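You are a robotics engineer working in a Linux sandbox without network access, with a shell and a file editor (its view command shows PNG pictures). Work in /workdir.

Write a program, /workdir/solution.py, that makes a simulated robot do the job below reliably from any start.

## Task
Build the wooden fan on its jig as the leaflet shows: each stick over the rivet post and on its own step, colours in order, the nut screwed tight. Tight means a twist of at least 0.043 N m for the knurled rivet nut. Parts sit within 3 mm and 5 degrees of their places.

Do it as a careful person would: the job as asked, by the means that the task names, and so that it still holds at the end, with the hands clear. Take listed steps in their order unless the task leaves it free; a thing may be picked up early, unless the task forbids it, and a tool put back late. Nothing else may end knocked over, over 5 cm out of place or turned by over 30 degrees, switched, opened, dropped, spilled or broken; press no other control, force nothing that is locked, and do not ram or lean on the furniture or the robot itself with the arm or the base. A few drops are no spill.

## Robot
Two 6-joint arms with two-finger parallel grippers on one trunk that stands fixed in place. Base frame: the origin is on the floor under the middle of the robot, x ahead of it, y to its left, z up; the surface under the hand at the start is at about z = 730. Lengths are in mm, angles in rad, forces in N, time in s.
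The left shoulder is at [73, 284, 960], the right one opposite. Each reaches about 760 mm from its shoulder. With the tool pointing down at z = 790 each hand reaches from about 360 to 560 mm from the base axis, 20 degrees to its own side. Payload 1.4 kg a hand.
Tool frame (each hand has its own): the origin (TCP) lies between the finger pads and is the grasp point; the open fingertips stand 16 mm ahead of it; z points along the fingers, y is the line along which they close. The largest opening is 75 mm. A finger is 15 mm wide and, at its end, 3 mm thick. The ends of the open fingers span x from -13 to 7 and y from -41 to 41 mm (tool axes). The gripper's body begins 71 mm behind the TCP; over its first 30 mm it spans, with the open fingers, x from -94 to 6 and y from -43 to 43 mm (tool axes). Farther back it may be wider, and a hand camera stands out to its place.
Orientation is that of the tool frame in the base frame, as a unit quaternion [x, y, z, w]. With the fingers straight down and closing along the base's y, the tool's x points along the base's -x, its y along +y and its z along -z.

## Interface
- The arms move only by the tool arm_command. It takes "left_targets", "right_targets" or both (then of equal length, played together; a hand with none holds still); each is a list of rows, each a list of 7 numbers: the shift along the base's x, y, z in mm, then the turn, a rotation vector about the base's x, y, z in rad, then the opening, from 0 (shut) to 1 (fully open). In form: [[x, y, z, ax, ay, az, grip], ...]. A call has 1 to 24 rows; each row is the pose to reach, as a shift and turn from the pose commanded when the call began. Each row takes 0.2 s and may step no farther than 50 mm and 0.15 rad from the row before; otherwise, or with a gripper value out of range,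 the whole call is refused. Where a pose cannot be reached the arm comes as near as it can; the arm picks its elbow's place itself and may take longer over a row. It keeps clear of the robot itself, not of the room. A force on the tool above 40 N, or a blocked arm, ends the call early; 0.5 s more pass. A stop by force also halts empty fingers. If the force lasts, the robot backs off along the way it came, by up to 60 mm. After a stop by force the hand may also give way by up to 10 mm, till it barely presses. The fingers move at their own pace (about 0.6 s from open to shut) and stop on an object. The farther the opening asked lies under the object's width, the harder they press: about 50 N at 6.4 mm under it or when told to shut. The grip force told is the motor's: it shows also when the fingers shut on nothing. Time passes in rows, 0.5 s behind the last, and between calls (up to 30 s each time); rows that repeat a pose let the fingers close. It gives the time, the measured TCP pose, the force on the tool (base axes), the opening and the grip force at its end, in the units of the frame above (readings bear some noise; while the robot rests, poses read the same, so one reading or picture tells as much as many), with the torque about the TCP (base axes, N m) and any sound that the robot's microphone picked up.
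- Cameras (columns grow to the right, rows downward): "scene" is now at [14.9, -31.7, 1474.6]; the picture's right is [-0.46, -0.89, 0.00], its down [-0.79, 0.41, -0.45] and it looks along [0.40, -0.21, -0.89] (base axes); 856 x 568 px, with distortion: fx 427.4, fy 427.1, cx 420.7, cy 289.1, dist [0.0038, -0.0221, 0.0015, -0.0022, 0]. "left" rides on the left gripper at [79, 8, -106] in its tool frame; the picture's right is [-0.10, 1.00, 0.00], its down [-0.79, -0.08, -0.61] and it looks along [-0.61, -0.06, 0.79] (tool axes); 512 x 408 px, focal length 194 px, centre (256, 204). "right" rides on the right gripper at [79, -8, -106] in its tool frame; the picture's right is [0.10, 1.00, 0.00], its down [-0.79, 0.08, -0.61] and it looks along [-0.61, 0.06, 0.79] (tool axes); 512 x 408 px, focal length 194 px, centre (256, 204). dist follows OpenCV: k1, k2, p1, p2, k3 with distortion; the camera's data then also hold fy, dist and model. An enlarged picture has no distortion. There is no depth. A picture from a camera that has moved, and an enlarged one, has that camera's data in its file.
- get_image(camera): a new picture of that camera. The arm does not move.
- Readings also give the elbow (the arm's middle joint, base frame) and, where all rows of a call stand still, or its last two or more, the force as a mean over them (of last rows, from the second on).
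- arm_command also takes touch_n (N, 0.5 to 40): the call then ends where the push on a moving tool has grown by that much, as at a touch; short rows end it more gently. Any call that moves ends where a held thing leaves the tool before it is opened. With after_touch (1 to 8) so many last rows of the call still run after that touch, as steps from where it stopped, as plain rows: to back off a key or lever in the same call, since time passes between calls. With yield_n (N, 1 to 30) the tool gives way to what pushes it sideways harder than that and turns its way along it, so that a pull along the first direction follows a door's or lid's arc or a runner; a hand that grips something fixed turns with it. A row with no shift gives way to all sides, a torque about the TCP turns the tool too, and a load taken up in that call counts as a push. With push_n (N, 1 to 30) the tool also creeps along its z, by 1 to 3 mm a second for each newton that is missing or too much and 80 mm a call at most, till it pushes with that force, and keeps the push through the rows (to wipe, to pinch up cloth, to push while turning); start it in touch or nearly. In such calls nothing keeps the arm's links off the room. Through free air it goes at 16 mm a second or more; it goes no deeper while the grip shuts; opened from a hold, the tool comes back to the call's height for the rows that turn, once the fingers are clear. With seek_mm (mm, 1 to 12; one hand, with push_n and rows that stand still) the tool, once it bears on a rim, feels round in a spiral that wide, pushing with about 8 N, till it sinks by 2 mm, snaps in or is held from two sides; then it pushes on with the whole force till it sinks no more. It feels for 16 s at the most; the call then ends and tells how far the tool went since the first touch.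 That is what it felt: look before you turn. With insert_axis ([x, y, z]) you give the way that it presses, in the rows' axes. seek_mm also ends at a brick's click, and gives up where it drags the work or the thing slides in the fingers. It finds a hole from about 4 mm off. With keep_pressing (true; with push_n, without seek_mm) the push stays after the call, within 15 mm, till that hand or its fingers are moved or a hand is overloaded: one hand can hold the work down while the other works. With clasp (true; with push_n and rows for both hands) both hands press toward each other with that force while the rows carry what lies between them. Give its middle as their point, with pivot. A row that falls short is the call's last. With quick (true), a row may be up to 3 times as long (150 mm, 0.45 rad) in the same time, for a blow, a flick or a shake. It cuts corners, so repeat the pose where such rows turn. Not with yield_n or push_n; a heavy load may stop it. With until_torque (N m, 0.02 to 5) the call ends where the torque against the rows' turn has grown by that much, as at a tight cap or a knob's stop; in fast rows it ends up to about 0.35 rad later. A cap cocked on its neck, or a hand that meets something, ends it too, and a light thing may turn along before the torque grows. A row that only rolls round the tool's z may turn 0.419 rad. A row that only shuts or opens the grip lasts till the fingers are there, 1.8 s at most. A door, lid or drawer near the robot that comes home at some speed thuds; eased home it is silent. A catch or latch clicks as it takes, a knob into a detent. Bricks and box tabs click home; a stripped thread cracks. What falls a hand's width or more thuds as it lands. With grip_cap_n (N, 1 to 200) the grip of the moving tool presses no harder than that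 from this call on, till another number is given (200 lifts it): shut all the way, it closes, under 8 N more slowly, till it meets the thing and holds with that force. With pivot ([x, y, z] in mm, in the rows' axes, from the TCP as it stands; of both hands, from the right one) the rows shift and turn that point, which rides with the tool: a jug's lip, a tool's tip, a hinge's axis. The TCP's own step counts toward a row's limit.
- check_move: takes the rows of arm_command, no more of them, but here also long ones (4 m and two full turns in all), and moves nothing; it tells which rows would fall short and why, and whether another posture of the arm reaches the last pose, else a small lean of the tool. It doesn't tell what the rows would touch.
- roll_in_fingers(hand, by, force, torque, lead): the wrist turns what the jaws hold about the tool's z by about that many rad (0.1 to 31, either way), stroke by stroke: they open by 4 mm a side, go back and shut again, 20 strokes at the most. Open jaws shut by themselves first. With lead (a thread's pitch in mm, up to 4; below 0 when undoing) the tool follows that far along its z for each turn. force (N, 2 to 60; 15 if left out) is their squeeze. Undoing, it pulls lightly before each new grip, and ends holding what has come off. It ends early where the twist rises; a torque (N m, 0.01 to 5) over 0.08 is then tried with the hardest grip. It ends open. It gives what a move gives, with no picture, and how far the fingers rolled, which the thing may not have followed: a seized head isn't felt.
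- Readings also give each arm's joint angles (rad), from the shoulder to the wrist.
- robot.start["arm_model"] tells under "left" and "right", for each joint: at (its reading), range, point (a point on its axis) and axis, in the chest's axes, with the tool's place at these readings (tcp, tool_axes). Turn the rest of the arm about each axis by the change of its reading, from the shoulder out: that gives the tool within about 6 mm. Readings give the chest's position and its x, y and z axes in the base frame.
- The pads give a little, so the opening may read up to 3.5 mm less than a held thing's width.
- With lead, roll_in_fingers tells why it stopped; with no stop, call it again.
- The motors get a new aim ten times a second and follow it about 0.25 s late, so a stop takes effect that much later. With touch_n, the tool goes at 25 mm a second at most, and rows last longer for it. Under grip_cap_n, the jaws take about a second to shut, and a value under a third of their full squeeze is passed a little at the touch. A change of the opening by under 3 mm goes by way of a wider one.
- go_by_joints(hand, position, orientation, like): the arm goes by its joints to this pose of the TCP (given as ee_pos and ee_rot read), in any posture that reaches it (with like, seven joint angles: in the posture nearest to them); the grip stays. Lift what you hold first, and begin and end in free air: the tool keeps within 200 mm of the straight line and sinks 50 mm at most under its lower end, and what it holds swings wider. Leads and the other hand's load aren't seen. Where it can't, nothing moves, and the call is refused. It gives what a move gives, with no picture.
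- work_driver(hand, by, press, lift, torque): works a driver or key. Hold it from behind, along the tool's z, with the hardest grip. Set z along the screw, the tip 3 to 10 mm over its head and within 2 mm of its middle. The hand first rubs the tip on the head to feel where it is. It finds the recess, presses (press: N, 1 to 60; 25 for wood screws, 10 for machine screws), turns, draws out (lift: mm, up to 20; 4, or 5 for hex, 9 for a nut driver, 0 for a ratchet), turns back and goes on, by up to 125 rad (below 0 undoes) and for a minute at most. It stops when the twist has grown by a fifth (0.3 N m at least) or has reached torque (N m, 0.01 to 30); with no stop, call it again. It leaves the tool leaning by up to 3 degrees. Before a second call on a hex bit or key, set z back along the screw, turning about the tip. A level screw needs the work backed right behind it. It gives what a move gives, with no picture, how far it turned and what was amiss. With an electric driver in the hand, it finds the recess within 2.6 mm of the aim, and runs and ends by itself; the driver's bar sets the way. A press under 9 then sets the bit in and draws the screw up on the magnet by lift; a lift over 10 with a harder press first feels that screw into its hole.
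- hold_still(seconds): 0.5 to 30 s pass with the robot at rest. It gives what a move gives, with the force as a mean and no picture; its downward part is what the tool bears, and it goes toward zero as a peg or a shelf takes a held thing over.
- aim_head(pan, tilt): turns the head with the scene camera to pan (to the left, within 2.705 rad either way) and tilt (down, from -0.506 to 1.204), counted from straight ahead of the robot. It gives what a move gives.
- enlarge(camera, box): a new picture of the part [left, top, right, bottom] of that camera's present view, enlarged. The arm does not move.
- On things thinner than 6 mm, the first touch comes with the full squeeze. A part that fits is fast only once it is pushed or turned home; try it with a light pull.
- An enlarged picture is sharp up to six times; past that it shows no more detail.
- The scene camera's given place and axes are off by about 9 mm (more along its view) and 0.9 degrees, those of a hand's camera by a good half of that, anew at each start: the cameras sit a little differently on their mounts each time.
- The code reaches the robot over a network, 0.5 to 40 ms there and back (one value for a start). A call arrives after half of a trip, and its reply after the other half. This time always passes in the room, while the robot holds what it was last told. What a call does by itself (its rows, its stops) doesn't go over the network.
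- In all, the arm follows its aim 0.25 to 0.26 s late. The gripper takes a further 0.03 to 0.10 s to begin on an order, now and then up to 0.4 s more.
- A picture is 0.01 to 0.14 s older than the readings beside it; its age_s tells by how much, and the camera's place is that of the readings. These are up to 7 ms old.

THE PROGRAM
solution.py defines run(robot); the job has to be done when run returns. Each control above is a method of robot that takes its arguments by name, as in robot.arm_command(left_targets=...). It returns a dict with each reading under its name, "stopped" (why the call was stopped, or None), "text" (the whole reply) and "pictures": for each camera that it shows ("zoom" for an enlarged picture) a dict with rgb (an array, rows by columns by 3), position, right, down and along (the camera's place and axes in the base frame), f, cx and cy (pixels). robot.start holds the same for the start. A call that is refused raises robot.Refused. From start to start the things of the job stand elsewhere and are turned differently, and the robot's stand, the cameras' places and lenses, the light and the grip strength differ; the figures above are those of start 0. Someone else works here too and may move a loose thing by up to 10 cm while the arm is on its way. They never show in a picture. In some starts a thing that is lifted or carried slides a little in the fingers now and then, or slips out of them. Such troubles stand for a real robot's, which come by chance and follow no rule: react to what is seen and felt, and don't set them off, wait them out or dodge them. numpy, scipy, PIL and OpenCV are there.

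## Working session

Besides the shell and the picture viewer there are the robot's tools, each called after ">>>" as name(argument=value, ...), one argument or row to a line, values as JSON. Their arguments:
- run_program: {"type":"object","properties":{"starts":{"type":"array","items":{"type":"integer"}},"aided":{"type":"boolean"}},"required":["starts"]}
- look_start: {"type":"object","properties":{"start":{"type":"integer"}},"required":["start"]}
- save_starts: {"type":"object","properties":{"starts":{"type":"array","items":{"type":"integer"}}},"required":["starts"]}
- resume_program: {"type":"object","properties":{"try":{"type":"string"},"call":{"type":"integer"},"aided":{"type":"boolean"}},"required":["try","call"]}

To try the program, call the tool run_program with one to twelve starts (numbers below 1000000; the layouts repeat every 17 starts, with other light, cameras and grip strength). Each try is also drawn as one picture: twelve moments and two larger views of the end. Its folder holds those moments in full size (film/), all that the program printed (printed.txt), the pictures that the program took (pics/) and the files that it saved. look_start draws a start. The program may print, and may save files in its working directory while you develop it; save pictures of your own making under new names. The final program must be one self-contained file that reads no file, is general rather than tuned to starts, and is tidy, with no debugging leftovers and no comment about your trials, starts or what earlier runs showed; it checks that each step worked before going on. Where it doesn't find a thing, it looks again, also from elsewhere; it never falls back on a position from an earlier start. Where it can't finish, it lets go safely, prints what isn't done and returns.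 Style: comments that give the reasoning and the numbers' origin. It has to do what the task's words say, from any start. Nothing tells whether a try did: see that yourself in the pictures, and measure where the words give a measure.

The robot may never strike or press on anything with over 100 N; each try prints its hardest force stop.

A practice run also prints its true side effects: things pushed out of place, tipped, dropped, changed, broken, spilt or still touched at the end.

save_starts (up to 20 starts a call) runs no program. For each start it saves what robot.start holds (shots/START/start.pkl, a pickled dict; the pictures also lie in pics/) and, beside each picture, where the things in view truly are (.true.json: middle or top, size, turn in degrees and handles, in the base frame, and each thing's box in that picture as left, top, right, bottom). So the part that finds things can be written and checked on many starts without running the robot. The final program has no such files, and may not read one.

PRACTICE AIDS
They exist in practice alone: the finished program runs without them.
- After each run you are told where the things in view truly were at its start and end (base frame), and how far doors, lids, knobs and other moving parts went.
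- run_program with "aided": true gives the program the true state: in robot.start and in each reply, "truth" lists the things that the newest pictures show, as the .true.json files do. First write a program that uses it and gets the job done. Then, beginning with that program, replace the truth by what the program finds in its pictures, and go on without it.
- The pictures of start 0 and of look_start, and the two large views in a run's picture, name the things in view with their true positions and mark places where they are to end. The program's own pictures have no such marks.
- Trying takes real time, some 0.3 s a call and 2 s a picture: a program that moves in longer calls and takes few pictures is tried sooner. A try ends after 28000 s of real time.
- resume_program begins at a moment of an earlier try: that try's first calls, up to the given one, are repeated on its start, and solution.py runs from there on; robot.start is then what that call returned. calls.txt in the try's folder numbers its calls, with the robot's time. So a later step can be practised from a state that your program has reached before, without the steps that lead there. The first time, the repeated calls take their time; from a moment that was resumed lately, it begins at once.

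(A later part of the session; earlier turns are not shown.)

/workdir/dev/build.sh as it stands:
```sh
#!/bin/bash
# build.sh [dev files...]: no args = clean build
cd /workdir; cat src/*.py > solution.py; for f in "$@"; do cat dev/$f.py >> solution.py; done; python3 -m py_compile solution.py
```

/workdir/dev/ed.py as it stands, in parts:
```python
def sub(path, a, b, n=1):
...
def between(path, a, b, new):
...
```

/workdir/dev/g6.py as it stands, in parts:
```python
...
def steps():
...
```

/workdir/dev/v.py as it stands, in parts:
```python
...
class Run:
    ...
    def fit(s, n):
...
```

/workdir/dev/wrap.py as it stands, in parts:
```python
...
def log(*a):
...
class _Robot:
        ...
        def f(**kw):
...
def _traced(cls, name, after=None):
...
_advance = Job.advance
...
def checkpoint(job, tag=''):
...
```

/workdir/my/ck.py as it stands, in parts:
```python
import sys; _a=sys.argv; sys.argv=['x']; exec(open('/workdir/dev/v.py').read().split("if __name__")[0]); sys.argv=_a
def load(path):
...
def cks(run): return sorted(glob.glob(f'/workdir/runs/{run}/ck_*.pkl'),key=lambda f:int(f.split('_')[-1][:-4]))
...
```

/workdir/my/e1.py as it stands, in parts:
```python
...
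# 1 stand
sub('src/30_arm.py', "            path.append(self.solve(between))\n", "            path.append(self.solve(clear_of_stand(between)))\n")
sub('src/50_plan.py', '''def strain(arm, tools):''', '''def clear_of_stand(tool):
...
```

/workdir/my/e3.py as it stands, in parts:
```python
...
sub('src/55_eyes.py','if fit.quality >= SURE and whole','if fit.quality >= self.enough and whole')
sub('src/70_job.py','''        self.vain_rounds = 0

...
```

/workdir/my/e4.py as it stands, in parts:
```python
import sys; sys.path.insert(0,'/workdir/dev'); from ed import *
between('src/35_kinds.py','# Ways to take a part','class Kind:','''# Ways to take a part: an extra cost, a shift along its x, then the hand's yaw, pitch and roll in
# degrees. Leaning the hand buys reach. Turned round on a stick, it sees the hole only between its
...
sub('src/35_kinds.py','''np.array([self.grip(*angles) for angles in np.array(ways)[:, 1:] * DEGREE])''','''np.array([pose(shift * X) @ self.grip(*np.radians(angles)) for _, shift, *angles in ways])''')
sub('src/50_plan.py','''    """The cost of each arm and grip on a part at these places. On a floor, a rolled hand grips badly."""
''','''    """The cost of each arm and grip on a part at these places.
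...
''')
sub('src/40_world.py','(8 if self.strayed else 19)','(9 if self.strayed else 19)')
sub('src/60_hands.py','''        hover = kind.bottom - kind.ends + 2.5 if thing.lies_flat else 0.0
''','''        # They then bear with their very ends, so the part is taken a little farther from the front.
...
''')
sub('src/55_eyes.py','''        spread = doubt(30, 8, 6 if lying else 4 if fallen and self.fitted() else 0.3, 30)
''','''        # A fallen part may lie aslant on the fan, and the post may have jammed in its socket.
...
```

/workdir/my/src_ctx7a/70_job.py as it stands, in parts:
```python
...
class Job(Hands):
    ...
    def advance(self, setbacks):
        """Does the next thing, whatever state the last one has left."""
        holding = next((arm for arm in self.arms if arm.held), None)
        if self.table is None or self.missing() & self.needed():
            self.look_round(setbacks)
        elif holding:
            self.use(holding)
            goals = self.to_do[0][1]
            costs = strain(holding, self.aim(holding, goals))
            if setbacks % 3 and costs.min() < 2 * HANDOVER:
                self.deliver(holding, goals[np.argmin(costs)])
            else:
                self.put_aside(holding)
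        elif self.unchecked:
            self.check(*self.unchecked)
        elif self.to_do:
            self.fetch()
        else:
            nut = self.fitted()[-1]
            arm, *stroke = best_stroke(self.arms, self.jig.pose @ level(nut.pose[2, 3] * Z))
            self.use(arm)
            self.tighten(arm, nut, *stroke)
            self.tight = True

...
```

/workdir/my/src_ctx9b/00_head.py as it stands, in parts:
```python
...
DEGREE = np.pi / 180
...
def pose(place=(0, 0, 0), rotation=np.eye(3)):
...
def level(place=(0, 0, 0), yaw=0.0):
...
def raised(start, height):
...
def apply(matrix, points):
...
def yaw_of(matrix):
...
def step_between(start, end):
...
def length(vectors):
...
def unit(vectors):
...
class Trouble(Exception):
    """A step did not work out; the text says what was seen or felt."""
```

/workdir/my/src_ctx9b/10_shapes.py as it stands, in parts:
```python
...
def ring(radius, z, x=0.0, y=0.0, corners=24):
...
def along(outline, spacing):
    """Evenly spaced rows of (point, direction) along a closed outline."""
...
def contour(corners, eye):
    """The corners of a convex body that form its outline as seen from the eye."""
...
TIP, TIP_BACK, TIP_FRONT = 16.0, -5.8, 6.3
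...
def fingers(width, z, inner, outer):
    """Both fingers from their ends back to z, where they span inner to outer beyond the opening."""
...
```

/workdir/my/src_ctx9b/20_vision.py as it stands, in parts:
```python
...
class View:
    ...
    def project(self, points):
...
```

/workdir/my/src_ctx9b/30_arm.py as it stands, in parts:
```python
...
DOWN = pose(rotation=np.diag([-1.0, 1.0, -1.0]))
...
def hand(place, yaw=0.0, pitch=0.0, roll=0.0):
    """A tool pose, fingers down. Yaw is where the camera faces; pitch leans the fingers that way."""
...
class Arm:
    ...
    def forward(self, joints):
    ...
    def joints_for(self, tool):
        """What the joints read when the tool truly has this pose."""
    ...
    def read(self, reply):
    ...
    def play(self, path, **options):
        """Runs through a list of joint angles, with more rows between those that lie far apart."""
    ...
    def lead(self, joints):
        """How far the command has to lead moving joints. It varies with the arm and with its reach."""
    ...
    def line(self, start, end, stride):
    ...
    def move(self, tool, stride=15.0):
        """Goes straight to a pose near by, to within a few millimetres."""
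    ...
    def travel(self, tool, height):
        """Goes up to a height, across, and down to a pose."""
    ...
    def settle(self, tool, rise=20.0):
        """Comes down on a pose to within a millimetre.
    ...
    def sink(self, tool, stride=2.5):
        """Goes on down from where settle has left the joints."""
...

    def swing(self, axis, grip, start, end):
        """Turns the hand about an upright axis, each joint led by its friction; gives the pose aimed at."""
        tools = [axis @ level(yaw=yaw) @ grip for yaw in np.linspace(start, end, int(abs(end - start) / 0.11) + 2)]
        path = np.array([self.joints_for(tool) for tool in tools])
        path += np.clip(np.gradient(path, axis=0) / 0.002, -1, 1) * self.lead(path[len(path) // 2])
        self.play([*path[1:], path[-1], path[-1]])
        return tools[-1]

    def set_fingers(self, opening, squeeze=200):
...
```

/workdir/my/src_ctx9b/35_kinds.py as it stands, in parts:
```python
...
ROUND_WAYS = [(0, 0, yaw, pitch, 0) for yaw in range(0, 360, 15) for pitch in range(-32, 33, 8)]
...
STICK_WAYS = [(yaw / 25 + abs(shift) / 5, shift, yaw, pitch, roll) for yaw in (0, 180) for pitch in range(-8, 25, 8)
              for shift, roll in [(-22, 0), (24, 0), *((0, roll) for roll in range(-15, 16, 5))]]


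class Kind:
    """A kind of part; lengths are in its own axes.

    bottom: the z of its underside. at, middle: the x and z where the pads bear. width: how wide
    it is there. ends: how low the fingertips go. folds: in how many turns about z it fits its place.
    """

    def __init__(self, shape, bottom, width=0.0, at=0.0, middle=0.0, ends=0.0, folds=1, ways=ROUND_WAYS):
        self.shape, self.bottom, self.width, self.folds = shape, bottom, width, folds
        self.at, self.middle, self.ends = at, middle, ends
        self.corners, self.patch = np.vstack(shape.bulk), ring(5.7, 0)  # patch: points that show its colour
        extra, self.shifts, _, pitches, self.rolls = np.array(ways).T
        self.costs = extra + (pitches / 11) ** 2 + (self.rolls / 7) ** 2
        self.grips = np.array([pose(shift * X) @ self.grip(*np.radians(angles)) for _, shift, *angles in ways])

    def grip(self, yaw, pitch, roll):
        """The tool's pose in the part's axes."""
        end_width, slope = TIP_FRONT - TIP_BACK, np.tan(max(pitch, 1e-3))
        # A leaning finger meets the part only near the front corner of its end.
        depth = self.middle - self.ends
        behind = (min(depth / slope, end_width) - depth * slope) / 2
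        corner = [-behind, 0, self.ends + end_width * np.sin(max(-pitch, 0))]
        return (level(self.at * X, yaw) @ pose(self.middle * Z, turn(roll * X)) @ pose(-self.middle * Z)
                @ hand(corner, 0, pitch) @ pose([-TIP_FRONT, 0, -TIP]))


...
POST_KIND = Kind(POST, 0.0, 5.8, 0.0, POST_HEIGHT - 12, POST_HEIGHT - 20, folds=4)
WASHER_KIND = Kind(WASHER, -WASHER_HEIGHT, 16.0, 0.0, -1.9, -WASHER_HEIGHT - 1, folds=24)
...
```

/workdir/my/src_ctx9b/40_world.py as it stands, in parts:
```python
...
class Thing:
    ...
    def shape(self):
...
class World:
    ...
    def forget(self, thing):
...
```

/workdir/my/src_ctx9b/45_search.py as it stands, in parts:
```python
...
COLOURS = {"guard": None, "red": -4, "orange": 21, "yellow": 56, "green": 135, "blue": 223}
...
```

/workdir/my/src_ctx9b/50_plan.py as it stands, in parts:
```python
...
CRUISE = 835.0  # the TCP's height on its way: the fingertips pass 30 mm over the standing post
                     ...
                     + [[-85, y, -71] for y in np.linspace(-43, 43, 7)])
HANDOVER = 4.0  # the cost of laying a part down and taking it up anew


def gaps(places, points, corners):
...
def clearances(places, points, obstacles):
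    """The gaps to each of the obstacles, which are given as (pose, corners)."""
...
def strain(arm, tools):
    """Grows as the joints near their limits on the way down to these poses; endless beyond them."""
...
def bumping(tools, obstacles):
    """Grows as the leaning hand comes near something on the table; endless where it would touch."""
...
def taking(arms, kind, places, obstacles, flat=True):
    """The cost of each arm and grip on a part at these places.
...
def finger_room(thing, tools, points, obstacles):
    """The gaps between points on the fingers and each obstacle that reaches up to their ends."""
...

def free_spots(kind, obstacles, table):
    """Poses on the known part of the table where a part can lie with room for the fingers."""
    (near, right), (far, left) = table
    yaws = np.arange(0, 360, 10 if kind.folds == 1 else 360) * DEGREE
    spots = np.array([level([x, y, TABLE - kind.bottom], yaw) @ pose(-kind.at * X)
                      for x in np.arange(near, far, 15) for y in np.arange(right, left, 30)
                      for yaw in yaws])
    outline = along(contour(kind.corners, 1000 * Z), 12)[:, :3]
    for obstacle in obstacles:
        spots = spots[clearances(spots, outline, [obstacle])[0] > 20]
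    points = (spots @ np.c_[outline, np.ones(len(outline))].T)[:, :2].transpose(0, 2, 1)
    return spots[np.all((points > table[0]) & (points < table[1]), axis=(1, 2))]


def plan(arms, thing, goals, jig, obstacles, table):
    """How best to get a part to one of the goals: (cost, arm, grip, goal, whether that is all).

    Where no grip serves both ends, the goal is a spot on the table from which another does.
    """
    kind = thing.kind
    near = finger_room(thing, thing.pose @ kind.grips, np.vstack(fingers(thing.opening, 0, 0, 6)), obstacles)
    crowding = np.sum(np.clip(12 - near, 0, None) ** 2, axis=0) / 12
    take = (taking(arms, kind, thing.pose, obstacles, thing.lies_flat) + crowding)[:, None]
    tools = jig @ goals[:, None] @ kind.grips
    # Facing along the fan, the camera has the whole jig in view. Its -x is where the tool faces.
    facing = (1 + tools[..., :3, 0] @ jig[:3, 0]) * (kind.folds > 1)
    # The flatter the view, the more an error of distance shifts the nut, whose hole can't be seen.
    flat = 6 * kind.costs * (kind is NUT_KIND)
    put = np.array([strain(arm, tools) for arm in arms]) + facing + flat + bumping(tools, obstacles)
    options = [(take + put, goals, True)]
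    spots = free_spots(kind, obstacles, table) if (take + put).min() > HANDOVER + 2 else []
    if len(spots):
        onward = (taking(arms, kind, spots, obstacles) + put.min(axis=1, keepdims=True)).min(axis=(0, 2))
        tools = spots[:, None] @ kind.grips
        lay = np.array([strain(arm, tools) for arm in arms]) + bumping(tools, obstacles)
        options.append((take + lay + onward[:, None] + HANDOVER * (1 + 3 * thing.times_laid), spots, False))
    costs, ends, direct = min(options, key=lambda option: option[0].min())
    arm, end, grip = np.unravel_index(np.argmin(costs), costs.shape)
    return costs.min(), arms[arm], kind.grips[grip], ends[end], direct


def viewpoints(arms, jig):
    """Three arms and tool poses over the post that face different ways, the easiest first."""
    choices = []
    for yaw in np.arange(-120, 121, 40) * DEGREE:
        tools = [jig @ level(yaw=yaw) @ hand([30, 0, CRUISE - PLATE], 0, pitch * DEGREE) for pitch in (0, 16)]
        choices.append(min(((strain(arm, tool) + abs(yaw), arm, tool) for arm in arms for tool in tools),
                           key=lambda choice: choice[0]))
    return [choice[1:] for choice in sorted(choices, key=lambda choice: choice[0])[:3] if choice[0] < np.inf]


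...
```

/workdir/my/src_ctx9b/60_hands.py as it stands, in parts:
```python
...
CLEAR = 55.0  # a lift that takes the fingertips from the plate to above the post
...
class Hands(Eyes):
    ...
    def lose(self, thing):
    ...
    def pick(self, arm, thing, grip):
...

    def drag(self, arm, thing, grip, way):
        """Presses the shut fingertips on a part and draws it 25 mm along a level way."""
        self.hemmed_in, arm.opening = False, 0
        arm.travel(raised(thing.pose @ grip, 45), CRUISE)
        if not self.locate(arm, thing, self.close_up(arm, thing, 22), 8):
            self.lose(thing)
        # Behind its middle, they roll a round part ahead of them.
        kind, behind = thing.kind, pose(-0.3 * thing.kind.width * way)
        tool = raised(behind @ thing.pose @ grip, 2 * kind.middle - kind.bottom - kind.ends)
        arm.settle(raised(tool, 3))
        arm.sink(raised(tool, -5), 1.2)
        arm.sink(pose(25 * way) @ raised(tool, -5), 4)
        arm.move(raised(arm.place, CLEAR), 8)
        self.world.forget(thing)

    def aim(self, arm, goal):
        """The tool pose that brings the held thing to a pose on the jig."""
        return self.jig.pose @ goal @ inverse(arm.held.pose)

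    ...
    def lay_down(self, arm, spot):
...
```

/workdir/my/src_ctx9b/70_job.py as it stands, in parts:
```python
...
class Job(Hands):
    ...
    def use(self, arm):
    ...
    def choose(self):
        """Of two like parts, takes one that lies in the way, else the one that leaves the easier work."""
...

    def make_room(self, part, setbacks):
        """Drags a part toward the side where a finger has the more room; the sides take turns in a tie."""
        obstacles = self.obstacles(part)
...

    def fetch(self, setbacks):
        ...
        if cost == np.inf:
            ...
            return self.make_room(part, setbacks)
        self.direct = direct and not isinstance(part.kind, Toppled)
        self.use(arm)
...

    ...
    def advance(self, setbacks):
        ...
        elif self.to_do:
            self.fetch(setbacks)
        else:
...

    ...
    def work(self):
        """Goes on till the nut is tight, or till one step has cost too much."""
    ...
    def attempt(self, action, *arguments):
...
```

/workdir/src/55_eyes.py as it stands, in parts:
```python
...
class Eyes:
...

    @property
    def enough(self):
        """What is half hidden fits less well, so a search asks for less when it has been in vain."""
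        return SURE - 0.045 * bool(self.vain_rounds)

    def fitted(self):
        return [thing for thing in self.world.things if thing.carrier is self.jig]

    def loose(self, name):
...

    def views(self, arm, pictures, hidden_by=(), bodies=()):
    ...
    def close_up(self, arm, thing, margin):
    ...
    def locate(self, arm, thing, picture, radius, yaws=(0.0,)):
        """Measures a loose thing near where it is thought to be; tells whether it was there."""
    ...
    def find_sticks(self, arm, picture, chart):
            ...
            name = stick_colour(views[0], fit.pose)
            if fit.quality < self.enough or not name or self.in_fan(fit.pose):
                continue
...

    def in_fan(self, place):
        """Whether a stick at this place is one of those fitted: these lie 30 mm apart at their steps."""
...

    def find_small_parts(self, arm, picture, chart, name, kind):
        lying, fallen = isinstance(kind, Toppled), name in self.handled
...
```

```bash
cd /workdir && cat dev/ed.py
cat > my/e10.py <<'E'
import sys; sys.path.insert(0,'/workdir/dev')
from ed import *
# --- arm: one way of running a led path
sub('src/30_arm.py', '''    def swing(self, axis, grip, start, end):
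        """Turns the hand about an upright axis, each joint led by its friction; gives the pose aimed at."""
        tools = [axis @ level(yaw=yaw) @ grip for yaw in np.linspace(start, end, int(abs(end - start) / 0.11) + 2)]
        path = np.array([self.joints_for(tool) for tool in tools])
        path += np.clip(np.gradient(path, axis=0) / 0.002, -1, 1) * self.lead(path[len(path) // 2])
        self.play([*path[1:], path[-1], path[-1]])
        return tools[-1]
''', '''    def follow(self, path):
        """Runs through closely spaced joint angles, each joint led by its friction."""
        path = path + np.clip(np.gradient(path, axis=0) / 0.002, -1, 1) * self.lead(path[len(path) // 2])
        self.play([*path[1:], path[-1], path[-1]])

    def swing(self, axis, grip, start, end):
        """Turns the hand about an upright axis; gives the pose aimed at."""
        yaws = np.linspace(start, end, int(abs(end - start) / 0.11) + 2)
        tools = [axis @ level(yaw=yaw) @ grip for yaw in yaws]
        self.follow(np.array([self.joints_for(tool) for tool in tools]))
        return tools[-1]
''')
# --- kinds
sub('src/35_kinds.py', '''              for shift, roll in [(-22, 0), (24, 0), *((0, roll) for roll in range(-15, 16, 5))]]
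''', '''              for shift, roll in [(-22, 0), (24, 0), *((0, roll) for roll in range(-15, 16, 5))]]
# The tool poses that press the lowest edge of the shut fingertips on the origin.
PRESSES = np.array([hand(0 * Z, yaw * DEGREE, pitch * DEGREE)
                    @ pose([-np.interp(pitch, (-1, 1), (TIP_BACK, TIP_FRONT)), 0, -TIP])
                    for _, _, yaw, pitch, _ in ROUND_WAYS])
''')
sub('src/35_kinds.py', '''        self.corners, self.patch = np.vstack(shape.bulk), ring(5.7, 0)  # patch: points that show its colour
''', '''        self.corners, self.patch = np.vstack(shape.bulk), ring(5.7, 0)  # patch: points that show its colour
        self.outline = along(contour(self.corners, 1000 * Z), 12)[:, :3]
''')
sub('src/40_world.py', '''    @property
    def bulk(self):
''', '''    @property
    def top(self):
        """A level pose on its upper side, over where the pads would bear."""
        return pose(apply(self.place, [self.kind.at, 0, 2 * self.kind.middle - self.kind.bottom]))

    @property
    def bulk(self):
''')
# --- plan
sub('src/50_plan.py', '''HANDOVER = 4.0  # the cost of laying a part down and taking it up anew
''', '''HANDOVER = 4.0  # the cost of laying a part down and taking it up anew
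AWKWARD = 30.0  # a grip that costs this much is likely to fail
''')
sub('src/50_plan.py', '''def free_spots(kind, obstacles, table):
''', '''def grasping(arms, thing, places, obstacles):
    """The cost of taking this very part, with what room the open fingers have round it."""
    tools = places[..., None, :, :] @ thing.kind.grips
    near = finger_room(thing, tools, np.vstack(fingers(thing.opening, 0, 0, 6)), obstacles)
    crowding = np.sum(np.clip(12 - near, 0, None) ** 2, axis=0) / 12
    return taking(arms, thing.kind, places, obstacles, thing.lies_flat) + crowding


def overhang(kind, places, table):
    """How far a part at each of these places lies out over the known part of the table."""
    points = kind.outline @ np.swapaxes(places[:, :2, :3], 1, 2) + places[:, None, :2, 3]
    return np.maximum(table[0] - points, points - table[1]).max(axis=(1, 2), initial=0)


def free_spots(kind, obstacles, table):
''')
sub('src/50_plan.py', '''    outline = along(contour(kind.corners, 1000 * Z), 12)[:, :3]
    for obstacle in obstacles:
        spots = spots[clearances(spots, outline, [obstacle])[0] > 20]
    points = (spots @ np.c_[outline, np.ones(len(outline))].T)[:, :2].transpose(0, 2, 1)
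    return spots[np.all((points > table[0]) & (points < table[1]), axis=(1, 2))]
''', '''    for obstacle in obstacles:
        spots = spots[clearances(spots, kind.outline, [obstacle])[0] > 20]
    return spots[overhang(kind, spots, table) == 0]
''')
sub('src/50_plan.py', '''    kind = thing.kind
    near = finger_room(thing, thing.pose @ kind.grips, np.vstack(fingers(thing.opening, 0, 0, 6)), obstacles)
    crowding = np.sum(np.clip(12 - near, 0, None) ** 2, axis=0) / 12
    take = (taking(arms, kind, thing.pose, obstacles, thing.lies_flat) + crowding)[:, None]
''', '''    kind, take = thing.kind, grasping(arms, thing, thing.pose, obstacles)[:, None]
''')
sub('src/50_plan.py', '''def viewpoints(arms, jig):
''', '''def plan_drag(arms, thing, obstacles, table):
    """How best to draw a part to where it is easier to take: (cost, arm, press, way).

    To press on it, the hand may face and lean any way, so it gets where it couldn't grip.
    """
    ways = np.vstack([0 * Z, *(ring(far, 0, corners=12) for far in (25, 45, 70))])
    shifts = np.array([pose(way) for way in ways])
    places, tools = shifts @ thing.pose, (shifts @ thing.top)[:, None] @ PRESSES
    onward = grasping(arms, thing, places, obstacles).min(axis=(0, 2)) + length(ways) / 25
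    # It is not drawn toward the table's edge, nor up against anything.
    out, room = overhang(thing.kind, places, table), finger_room(thing, places, thing.kind.outline, obstacles)
    onward[(out > out[0]) | np.any(room < np.minimum(room[:, :1], 8), axis=0)] = np.inf
    held_down = np.array([strain(arm, tools) for arm in arms]) + bumping(tools, obstacles)
    costs = np.maximum(held_down[:, :1], held_down[:, 1:]) + onward[1:, None] + WASHER_KIND.costs / 2
    arm, way, press = np.unravel_index(np.argmin(costs), costs.shape)
    return costs.min(), arms[arm], PRESSES[press], ways[1 + way]


def viewpoints(arms, jig):
''')
# --- hands
between('src/60_hands.py', '''    def drag(self, arm, thing, grip, way):''', '''    def aim(self, arm, goal):''', '''    def drag(self, arm, thing, press, way):
        """Presses the shut fingertips on a part and draws it along a level way."""
        self.hemmed_in, arm.opening = False, 0
        arm.travel(raised(thing.top @ press, 40), CRUISE)
        if not self.locate(arm, thing, self.close_up(arm, thing, 22), 8):
            arm.shunned.append(arm.place)
            self.lose(thing)
        # Behind its middle, they roll a round part ahead of them.
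        tool = pose(-0.2 * thing.kind.width * unit(way)) @ thing.top @ press
        arm.settle(raised(tool, 3))
        tool = raised(tool, -7)  # the arm gives a millimetre for each newton
        arm.sink(tool, 1.2)
        arm.follow(arm.line(tool, pose(way) @ tool, 4))
        arm.move(raised(arm.place, CLEAR), 8)
        self.world.forget(thing)  # a new look tells how far it has come along

''')
between('src/70_job.py', '''    def make_room(self, part, setbacks):''', '''        self.direct = direct and not''', '''    def make_room(self, part):
        """Drags a part that can hardly be taken where it lies; tells whether there was a way to."""
        obstacles = self.obstacles(part)
        as_it_lies = grasping(self.arms, part, part.pose, obstacles).min() + AWKWARD * self.hemmed_in
        if as_it_lies < AWKWARD or part.kind is POST_KIND:  # that would topple
            return False
        cost, arm, press, way = plan_drag(self.arms, part, obstacles, self.table)
        if cost < as_it_lies:
            self.use(arm)
            self.drag(arm, part, press, way)
        return cost < as_it_lies

    def fetch(self):
        cost, part, arm, grip, goal, direct = self.choose()
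        if part.strayed and self.make_room(part):
            return
        if cost == np.inf:
            self.world.forget(part)  # it may have been seen amiss
            raise Trouble(f"neither arm can bring the {part.name} to its place")
''')
sub('src/70_job.py', 'self.fetch(setbacks)', 'self.fetch()')
# --- eyes
sub('src/55_eyes.py', 'self.in_fan(fit.pose)', 'self.in_fan(views[0], fit.pose)')
between('src/55_eyes.py', '''    def in_fan(self, place):''', '''    def find_small_parts(self''', '''    def in_fan(self, view, place):
        """Whether a stick seen at this place is one of those fitted: these lie 30 mm apart at their steps."""
        ends = np.outer([0, 137], X)
        seen, scale = view.project(apply(place, ends)), view.scale(apply(place, ends))
        return any(np.all(length(view.project(apply(stick.place, ends)) - seen) < 10 * scale)
                   for stick in self.fitted() if stick.name in COLOURS)

''')
E
python3 my/e10.py && dev/build.sh wrap && head -20 dev/v.py && cat > my/p10.py <<'E'
exec(open('/workdir/my/ck.py').read()); import time
for run,c in (('036_start204',465),('036_start204',497),('036_start204',522),('036_start204',607),('035_start187',234),('035_start187',251),('035_start194',392),('035_start197',428),('034_start172',269)):
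    fs=[f for f in cks(run) if int(f.split('_')[-1][:-4])<=c]; job=load(fs[-1])
    for part in [t for t in job.world.things if t.strayed and not t.carrier]:
        t0=time.time(); ob=job.obstacles(part); now=grasping(job.arms,part,part.pose,ob).min(); cost,a,p,w=plan_drag(job.arms,part,ob,job.table)
        print(run,fs[-1][-8:],part.name,part.pose[:3,3].round(),round(yaw_of(part.pose)/DEGREE),'hemmed',job.hemmed_in,'now',round(now,1),'drag',round(cost,1),a.side,'yaw',round(yaw_of(p@DOWN)/DEGREE),'z',p[:3,2].round(2),w.round(),round(time.time()-t0,1),'s',flush=True)
E
python3 my/p10.py
```

```text
def sub(path, a, b, n=1):
    path='/workdir/'+path; s=open(path).read(); assert a in s, (path,a); open(path,'w').write(s.replace(a,b,n))
def between(path, a, b, new):
    path='/workdir/'+path; s=open(path).read(); i=s.index(a); j=s.index(b,i) if b else len(s); open(path,'w').write(s[:i]+new+s[j:])
"""viewer: v.py RUN cols scale items...   items: c43 (picture of call 43), c40-50, f12 (fit overlay), f12-15"""
import zlib, sys, glob, json, pickle, re, os
sys.path.insert(0, '/workdir/dev')
from mont import mont
exec(''.join(open(f).read() for f in sorted(glob.glob('/workdir/src/*.py'))))
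np.set_printoptions(precision=2, suppress=True, linewidth=200)
src = open('/workdir/dev/wrap.py').read(); exec(src[src.index('def overlay'):src.index('_best_fit =')]); exec(src[src.index('def dg'):src.index('class _Robot')])
class Run:
    def __init__(s, name):
        s.dir = glob.glob(f'/workdir/runs/{name}')[0]
        s.fits = pickle.load(open(s.dir + '/fits.pkl', 'rb')) if os.path.exists(s.dir + '/fits.pkl') else []
        fs = sorted(glob.glob(s.dir + '/pics/*zoom.png'), key=lambda f: int(f.split('/')[-1].split('_')[0]))
        calls = [int(l.split()[0].rstrip(':.')) for l in open(s.dir + '/calls.txt') if 'enlarge' in l]
        s.files = dict(zip(calls[::-1], fs[::-1]))
        s.files.update({int(f.split('pano')[-1][:-4]): f for f in glob.glob(s.dir + '/pano*.jpg')})
    def picture(s, call):
        f = s.files[call]; d = json.load(open(f[:-4] + '.json')); d['rgb'] = cv2.imread(f)[:, :, ::-1].copy(); return Picture(d)
    def fit(s, n):
        d = s.fits[n]; vs = []
        for num, cam, free in d['views']:
036_start204 _465.pkl yellow [ 213. -196.  736.] -97 hemmed False now 76.7 drag 9.2 right yaw -30 z [-0.35  0.2  -0.91] [ 61. -35.   0.] 0.4 s
036_start204 _497.pkl yellow [ 210. -196.  732.] -96 hemmed True now inf drag 9.9 right yaw -30 z [-0.35  0.2  -0.91] [ 61. -35.   0.] 0.4 s
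036_start204 _522.pkl yellow [ 209. -195.  733.] -96 hemmed False now inf drag 9.0 right yaw -30 z [-0.35  0.2  -0.91] [ 61. -35.   0.] 0.4 s
036_start204 _607.pkl yellow [ 208. -195.  734.] -96 hemmed False now inf drag 8.9 right yaw -30 z [-0.35  0.2  -0.91] [ 61. -35.   0.] 0.3 s
036_start204 _607.pkl red [ 398. -440.  753.] -84 hemmed False now 0.3 drag 1.5 right yaw -75 z [ 0.  0. -1.] [-22.  12.   0.] 0.2 s
035_start187 _234.pkl red [ 354. -319.  782.] -59 hemmed False now 7.7 drag 2.3 right yaw -15 z [ 0.  0. -1.] [-39. -22.   0.] 0.2 s
035_start187 _251.pkl red [ 355. -318.  783.] -58 hemmed True now 11.0 drag 4.1 right yaw 15 z [ 0.  0. -1.] [-61.  35.   0.] 0.2 s
035_start194 _392.pkl orange [ 428. -134.  797.] -29 hemmed True now 8.8 drag 4.5 right yaw 105 z [ 0.  0. -1.] [-61. -35.   0.] 0.2 s
035_start197 _426.pkl red [402.  50. 733.] 4 hemmed True now 41.9 drag 20.5 left yaw 45 z [ 0.  0. -1.] [-61.  35.   0.] 0.4 s
034_start172 _269.pkl blue [ 404. -244.  750.] -77 hemmed True now 7.3 drag 1.6 right yaw -75 z [ 0.  0. -1.] [13. 22.  0.] 0.3 s
034_start172 _269.pkl nut [368. 126. 743.] -2 hemmed True now 0.2 drag 1.5 left yaw -30 z [ 0.  0. -1.] [-22.  12.   0.] 0.8 s
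034_start172 _269.pkl orange [ 386. -237.  750.] -84 hemmed True now 8.5 drag 1.6 right yaw -60 z [ 0.  0. -1.] [-13. -22.   0.] 0.3 s
034_start172 _269.pkl red [ 487. -238.  750.] -91 hemmed True now 0.5 drag 1.8 right yaw -75 z [ 0.  0. -1.] [ -0. -25.   0.] 0.3 s
034_start172 _269.pkl guard [ 528. -239.  752.] -91 hemmed True now 0.6 drag 2.3 right yaw -90 z [ 0.  0. -1.] [ -0. -25.   0.] 0.2 s
034_start172 _269.pkl yellow [ 570. -240.  750.] -91 hemmed True now 1.7 drag 4.2 right yaw -105 z [ 0.04  0.13 -0.99] [ 0. 25.  0.] 0.3 s
034_start172 _269.pkl green [ 612. -241.  750.] -91 hemmed True now 43.6 drag 47.7 right yaw 0 z [ 0.41  0.   -0.91] [ 0. 25.  0.] 0.3 s
```

```bash
cd /workdir && python3 - <<'E'
import sys; sys.path.insert(0,'/workdir/dev')
from ed import *
between('src/35_kinds.py','# The tool poses that press','\n\nclass Kind','''# The tool poses that press the lowest edge of the shut fingertips on the origin, and their costs.
PRESSES = np.array([hand(0 * Z, yaw * DEGREE, pitch * DEGREE)
                    @ pose([-np.interp(pitch, (-1, 1), (TIP_BACK, TIP_FRONT)), 0, -TIP])
                    for _, _, yaw, pitch, _ in ROUND_WAYS])
PRESS_COSTS = (np.array(ROUND_WAYS)[:, 3] / 15) ** 2
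''')
sub('src/50_plan.py','WASHER_KIND.costs / 2','PRESS_COSTS')
E
cat > my/t10.py <<'E'
exec(open('/workdir/my/ck.py').read())
seen={}
for d in sorted(glob.glob('/workdir/runs/03[3456]_start*'))[::-1]:
    s=int(d.split('start')[1]); 
    if s%17 in seen: continue
    for f in cks(d.split('/')[-1])[:6]:
        try: job=load(f)
        except Exception as e: continue
        if job.table is not None:
            seen[s%17]=(s,job.table[0].round(),job.table[1].round(),job.jig.pose[:2,3].round(),round(yaw_of(job.jig.pose)/DEGREE)); break
for k in sorted(seen): print(k,*seen[k])
E
python3 my/t10.py
```

```text
0 204 [ 189. -653.] [624. 184.] [ 317. -224.] 2
1 205 [ 160. -530.] [608. 423.] [318. -76.] 0
2 172 [ 306. -467.] [696. 439.] [421. -25.] 0
3 190 [ 154. -329.] [612. 555.] [334. 167.] -89
4 191 [ 198. -569.] [642. 275.] [ 257. -131.] -6
5 192 [ 292. -445.] [689. 445.] [449.  24.] -9
6 210 [ 264. -427.] [691. 475.] [445. -40.] 85
7 211 [ 287. -505.] [699. 385.] [420. -26.] 0
8 178 [ 184. -549.] [600. 283.] [ 317. -127.] 0
9 213 [ 294. -461.] [691. 400.] [416. -26.] -1
10 214 [ 291. -603.] [698. 291.] [ 412. -130.] -2
11 215 [ 182. -752.] [600. 176.] [ 272. -208.] -6
12 216 [ 221. -563.] [654. 275.] [ 365. -127.] -2
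13 217 [ 253. -592.] [649. 317.] [ 420. -145.] -1
14 218 [ 232. -596.] [656. 363.] [368. -75.] -2
15 219 [ 225. -728.] [656. 133.] [ 368. -276.] 0
16 220 [ 228. -529.] [648. 326.] [322. -92.] 11
```

```bash
cd /workdir && cat > dev/y3.py <<'E'

# ---- experiment: a part is drawn into an awkward place; the job has to get it out again
_START = int(os.getcwd().split('start')[-1].split('/')[0]) if 'start' in os.getcwd() else -1
_rng = np.random.default_rng(_START + 1); _X = dict(done=False, name=None); _CAP = 330
class _Next(BaseException): pass
def _deliver(s, arm, goal):
    _X['done'] = True; log('RECOVERED', arm.held.name); s.lay_down(arm, _X['home']); raise _Next
Job.deliver = _deliver
_rg = _Robot.__getattr__
def _ga(s, n):
    f = _rg(s, n)
    def g(**k):
        r = f(**k)
        if n == 'get_image' and r.get('truth'):
            t = r['truth']; t = t.get('things', t) if isinstance(t, dict) else t
            log('  truth', [(x['name'][:9], x['centre'], x['yaw'], x.get('tilt')) for x in t if _X['name'] and _X['name'] in x['name']])
        return r
    return g
_Robot.__getattr__ = _ga
_drag = Hands.drag
def _dr(s, arm, thing, press, way):
    log('DRAG', arm.side, thing.name, apply(thing.pose, [80 * (thing.kind.folds == 1), 0, 0]), round(yaw_of(thing.pose) / DEGREE), 'press yaw', round(yaw_of(press @ DOWN) / DEGREE), press[:3, 2], 'way', way); _drag(s, arm, thing, press, way)
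Hands.drag = _dr
_traced(Arm, 'follow', lambda s, a, r: log('  follow miss', step_between(s.forward(a[0][-1]), s.forward(s.joints))[:3], 'F', _STATE['last'][s.side + '_wrist_force']))
def _adv2(s, n):
    if _STATE['calls'] > _CAP: raise KeyboardInterrupt
    if _STATE['calls'] > _X.get('until', 9999): raise _Next
    checkpoint(s, f'fitted {len(s.fitted())} setbacks {n}'); _advance(s, n)
Job.advance = _adv2
def stage(job, name, mode):
    """Finds a part, a spot, and a way from there into a corner."""
    best = None
    for part in job.loose(name):
        kind, ob = part.kind, job.obstacles(part)
        spots = free_spots(kind, ob, job.table); ways = np.zeros((len(spots), 3)); ok = np.zeros(len(spots), bool)
        if mode == 'stand':
            mid = apply(pose(), spots[:, :3, 3] + 35 * spots[:, :3, 0])
            ways[:, 0] = 203 - mid[:, 0]; ok = (np.abs(spots[:, 0, 0]) < 0.2) & (ways[:, 0] > -70) & (np.abs(mid[:, 1]) < 330)
        else:
            for side in (-1, 1):
                for far in range(18, 50, 2):
                    w = side * far * (spots[:, :3, 1] if kind.folds == 1 else np.tile(Y, (len(spots), 1))); moved = spots.copy(); moved[:, :3, 3] += w
                    g = clearances(moved, kind.outline, ob).min(axis=0); gw = clearances(moved, np.array([[kind.at, 0, 0]]), ob).min(axis=0)
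                    hit = ~ok & (g < 2) & (gw < kind.width / 2 + 7.5); ways[hit] = w[hit]; ok |= hit
        spots, ways = spots[ok], ways[ok]
        if not len(spots): continue
        take = grasping(job.arms, part, part.pose, ob)[:, None]; tools = spots[:, None] @ kind.grips
        c = take + np.array([strain(a, tools) for a in job.arms]) + bumping(tools, ob) + length(ways)[:, None] / 20
        a, k, g = np.unravel_index(np.argmin(c), c.shape)
        if best is None or c.min() < best[0]: best = (c.min(), part, job.arms[a], kind.grips[g], spots[k], ways[k])
    return best
def corner(job, name, mode):
    best = stage(job, name, mode)
    if best is None or best[0] > 25: raise Trouble('dev: no such corner')
    _, part, arm, grip, spot, way = best; _X['home'] = spot
    job.use(arm); job.pick(arm, part, grip); job.lay_down(arm, spot); ob = job.obstacles(part)
    tools = np.array([part.top, pose(way) @ part.top])[:, None] @ PRESSES
    c = (np.array([strain(a, tools) for a in job.arms]) + bumping(tools, ob)).max(axis=1) + PRESS_COSTS
    a, p = np.unravel_index(np.argmin(c), c.shape); job.use(job.arms[a]); log('STAGING', mode, c.min())
    job.drag(job.arms[a], part, PRESSES[p], way)
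def main(robot):
    job = Job(robot)
    for arm in job.arms: job.attempt(arm.regain); job.attempt(arm.travel, arm.rest, 940)
    while job.table is None: job.attempt(job.advance, 0)
    names = list(_rng.permutation(list(COLOURS)[1:])); near = job.table[0][0] < 200
    order = [(names[0], 'stand' if near else 'wall'), ('washer', 'wall'), (names[1], 'wall'), ('guard', 'stand' if near else 'wall'), (names[2], 'wall')]
    res = []
    try:
        for name, mode in order:
            k = [i for i, (n, _) in enumerate(job.steps) if n == name][0]
            job.steps.insert(0, job.steps.pop(k)); job.vain_rounds = 0; job.hemmed_in = False; c0 = _STATE['calls']
            if c0 > _CAP - 50: break
            _X.update(done=False, name=name, until=c0 + 140); log('TEST', name, mode)
            if not job.attempt(corner, job, name, mode):
                job.attempt(job.withdraw); continue
            res.append(f'{name} {mode} ...')
            try: job.work()
            except _Next: pass
            res[-1] = f"{name} {mode} {'ok' if _X['done'] else 'FAIL'} {_STATE['calls'] - c0}"; log('RESULT', res[-1])
            if not _X['done']:
                job.attempt(job.withdraw)
                if job.working.held: job.attempt(job.put_aside, job.working)
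                job.steps = [st for st in job.steps if st[0] != name]
    finally: print(res)
E
cat > my/t11.py <<'E'
exec(open('/workdir/my/ck.py').read()); import time
s=open('/workdir/dev/y3.py').read(); exec(s[s.index('def stage'):s.index('def corner')])
for run in ('036_start204','036_start205','035_start190','035_start191','036_start215','036_start218','036_start211'):
    for f in cks(run)[:6]:
        job=load(f)
        if job.table is not None: break
    for name,mode in (('red','stand'),('red','wall'),('washer','wall')):
        t=time.time(); b=stage(job,name,mode); print(run,name,mode,b and (round(b[0],1),b[2].side,b[4][:3,3].round(),round(yaw_of(b[4])/DEGREE),b[5].round()),round(time.time()-t,1),flush=True)
E
python3 my/t11.py; cat my/dry.py | head -60
```

```text
036_start204 red stand None 2.3
036_start204 red wall (np.float64(2.0), 'right', array([ 534., -328.,  732.]), 90, array([-22.,   0.,   0.])) 3.3
036_start204 washer wall (np.float64(3.5), 'right', array([ 534., -353.,  734.]), 0, array([ -0., -42.,  -0.])) 0.4
036_start205 red stand (np.float64(3.2), 'left', array([250.,  75., 732.]), -90, array([-47.,   0.,   0.])) 3.0
036_start205 red wall (np.float64(2.2), 'left', array([365., 370., 732.]), 0, array([ -0., -30.,  -0.])) 6.0
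036_start205 washer wall (np.float64(1.7), 'right', array([ 265., -230.,  734.]), 0, array([ -0., -20.,  -0.])) 0.8
035_start190 red stand (np.float64(inf), 'left', array([163., 236., 732.]), 80, array([34.,  0.,  0.])) 2.4
035_start190 red wall (np.float64(2.8), 'left', array([314., 241., 732.]), 0, array([ -0., -34.,  -0.])) 3.8
035_start190 washer wall (np.float64(1.9), 'right', array([424., -59., 734.]), 0, array([ -0., -20.,  -0.])) 1.3
035_start191 red stand (np.float64(11.8), 'right', array([213.,  -4., 732.]), 90, array([-10.,   0.,   0.])) 2.2
035_start191 red wall (np.float64(1.8), 'right', array([ 462., -214.,  732.]), 80, array([-22.,   4.,   0.])) 6.4
035_start191 washer wall (np.float64(1.8), 'right', array([ 468., -269.,  734.]), 0, array([ -0., -24.,  -0.])) 0.6
036_start215 red stand (np.float64(9.2), 'right', array([ 212., -217.,  732.]), 90, array([-9.,  0.,  0.])) 2.3
036_start215 red wall (np.float64(1.7), 'right', array([ 312., -422.,  732.]), 0, array([ -0., -24.,  -0.])) 4.6
036_start215 washer wall (np.float64(1.8), 'right', array([ 317., -422.,  734.]), 0, array([ -0., -26.,  -0.])) 0.9
036_start218 red stand (np.float64(3.3), 'left', array([247.,  99., 732.]), -90, array([-44.,   0.,   0.])) 2.3
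036_start218 red wall (np.float64(1.6), 'right', array([ 307., -181.,  732.]), 90, array([20., -0., -0.])) 4.8
036_start218 washer wall (np.float64(1.5), 'right', array([ 412., -296.,  734.]), 0, array([ -0., -20.,  -0.])) 0.8
036_start211 red stand None 1.8
036_start211 red wall (np.float64(1.7), 'right', array([ 362., -180.,  732.]), 90, array([20., -0., -0.])) 3.4
036_start211 washer wall (np.float64(1.4), 'left', array([347., 155., 734.]), 0, array([ 0., 20.,  0.])) 0.6
import sys, os, pickle, types; os.chdir('/tmp'); exec(open('/workdir/solution.py').read()); exec(open('/workdir/dev/seed.py').read())
rng=np.random.default_rng(int(sys.argv[2]) if sys.argv[2:] else 0)
class Fake:
    class Refused(Exception): pass
    def __init__(s):
        s.start=pickle.load(open('/workdir/shots/0/start.pkl','rb')); s.st=dict(s.start); s.job=None
        s.cmd={h:pose(s.start[h+'_ee_pos'],Rotation.from_quat(s.start[h+'_ee_rot']).as_matrix()) for h in('left','right')}
    def reply(s,h):
        p=s.cmd[h]; s.st[h+'_ee_pos']=(p[:3,3]+[0,0,rng.uniform(0,14)]).tolist(); s.st[h+'_ee_rot']=Rotation.from_matrix(p[:3,:3]).as_quat().tolist(); s.st.update(stopped=None,text=''); s.st[h+'_torque']=[0,0,.2]; return dict(s.st)
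    def arm_command(s,**k):
        h='left' if 'left_targets' in k else 'right'; rows=np.array(k[h+'_targets']); assert len(rows)<=24
        d=np.diff(np.vstack([np.zeros(7),rows]),axis=0); assert length(d[:,:3]).max()<50
        s.cmd[h]=stepped(s.cmd[h],rows[-1,:6]); s.st[h+'_grip_width']=max(75*rows[-1,6], s.w); return s.reply(h)
    def go_by_joints(s,hand,**k): return s.reply(hand)
f=Fake(); f.w=0; job=Job(_Robot(f)); lay=int(sys.argv[1]); seed(job,lay)
Arm.photograph=lambda *a,**k: None; Eyes.locate=lambda *a,**k: True; Eyes.views=lambda *a,**k: None
mk=lambda p,q=1: types.SimpleNamespace(pose=p,quality=q,count=50,step=np.zeros(6))
Eyes.measure=lambda s,arm,t,*a,**k: mk(t.place@pose(Z*(9 if t.carrier is arm and rng.random()<.15 else 0)), rng.choice([1,1,.65]))
def best_fit(v,sh,p,*a,**k): return mk(p,rng.choice([1,1,1,.3]))
Hands.holds=lambda *a: True
def _lr(s,n):
    for nm in s.missing(): s.world.put(Thing(nm,KINDS[nm]),level([300,-150,TABLE-KINDS[nm].bottom],-1.57),np.eye(6))
Job.look_round=_lr
t=job.loose('post')[0]; job.world.forget(t); job.world.put(Thing('post',TOPPLED['post']),job.jig.pose@level([30,20,0],2.0),np.eye(6))
Arm.read0=Arm.read
def rd(s,r):
    s.read0(r); s.joints=s.solve(s.forward(s.joints)); 
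for a in job.arms: a.regain()
Arm.lead=(lambda L: lambda s,j: 0.3*L(s,j))(Arm.lead)
job.work(); job.leave(job.working); print('tight',job.tight,len(job.fitted()),_STATE['calls'])
```

```bash
cd /workdir && dev/build.sh wrap && timeout 500 python3 my/dry.py 1 2>&1 | tail -5; dev/build.sh wrap y3
```

```text
Setback: the nut is not seen on the post.
Setback: the nut is not seen on the post.
Setback: the nut is not seen on the post.
Setback: the nut is not seen on the post.
tight False 16 812
```

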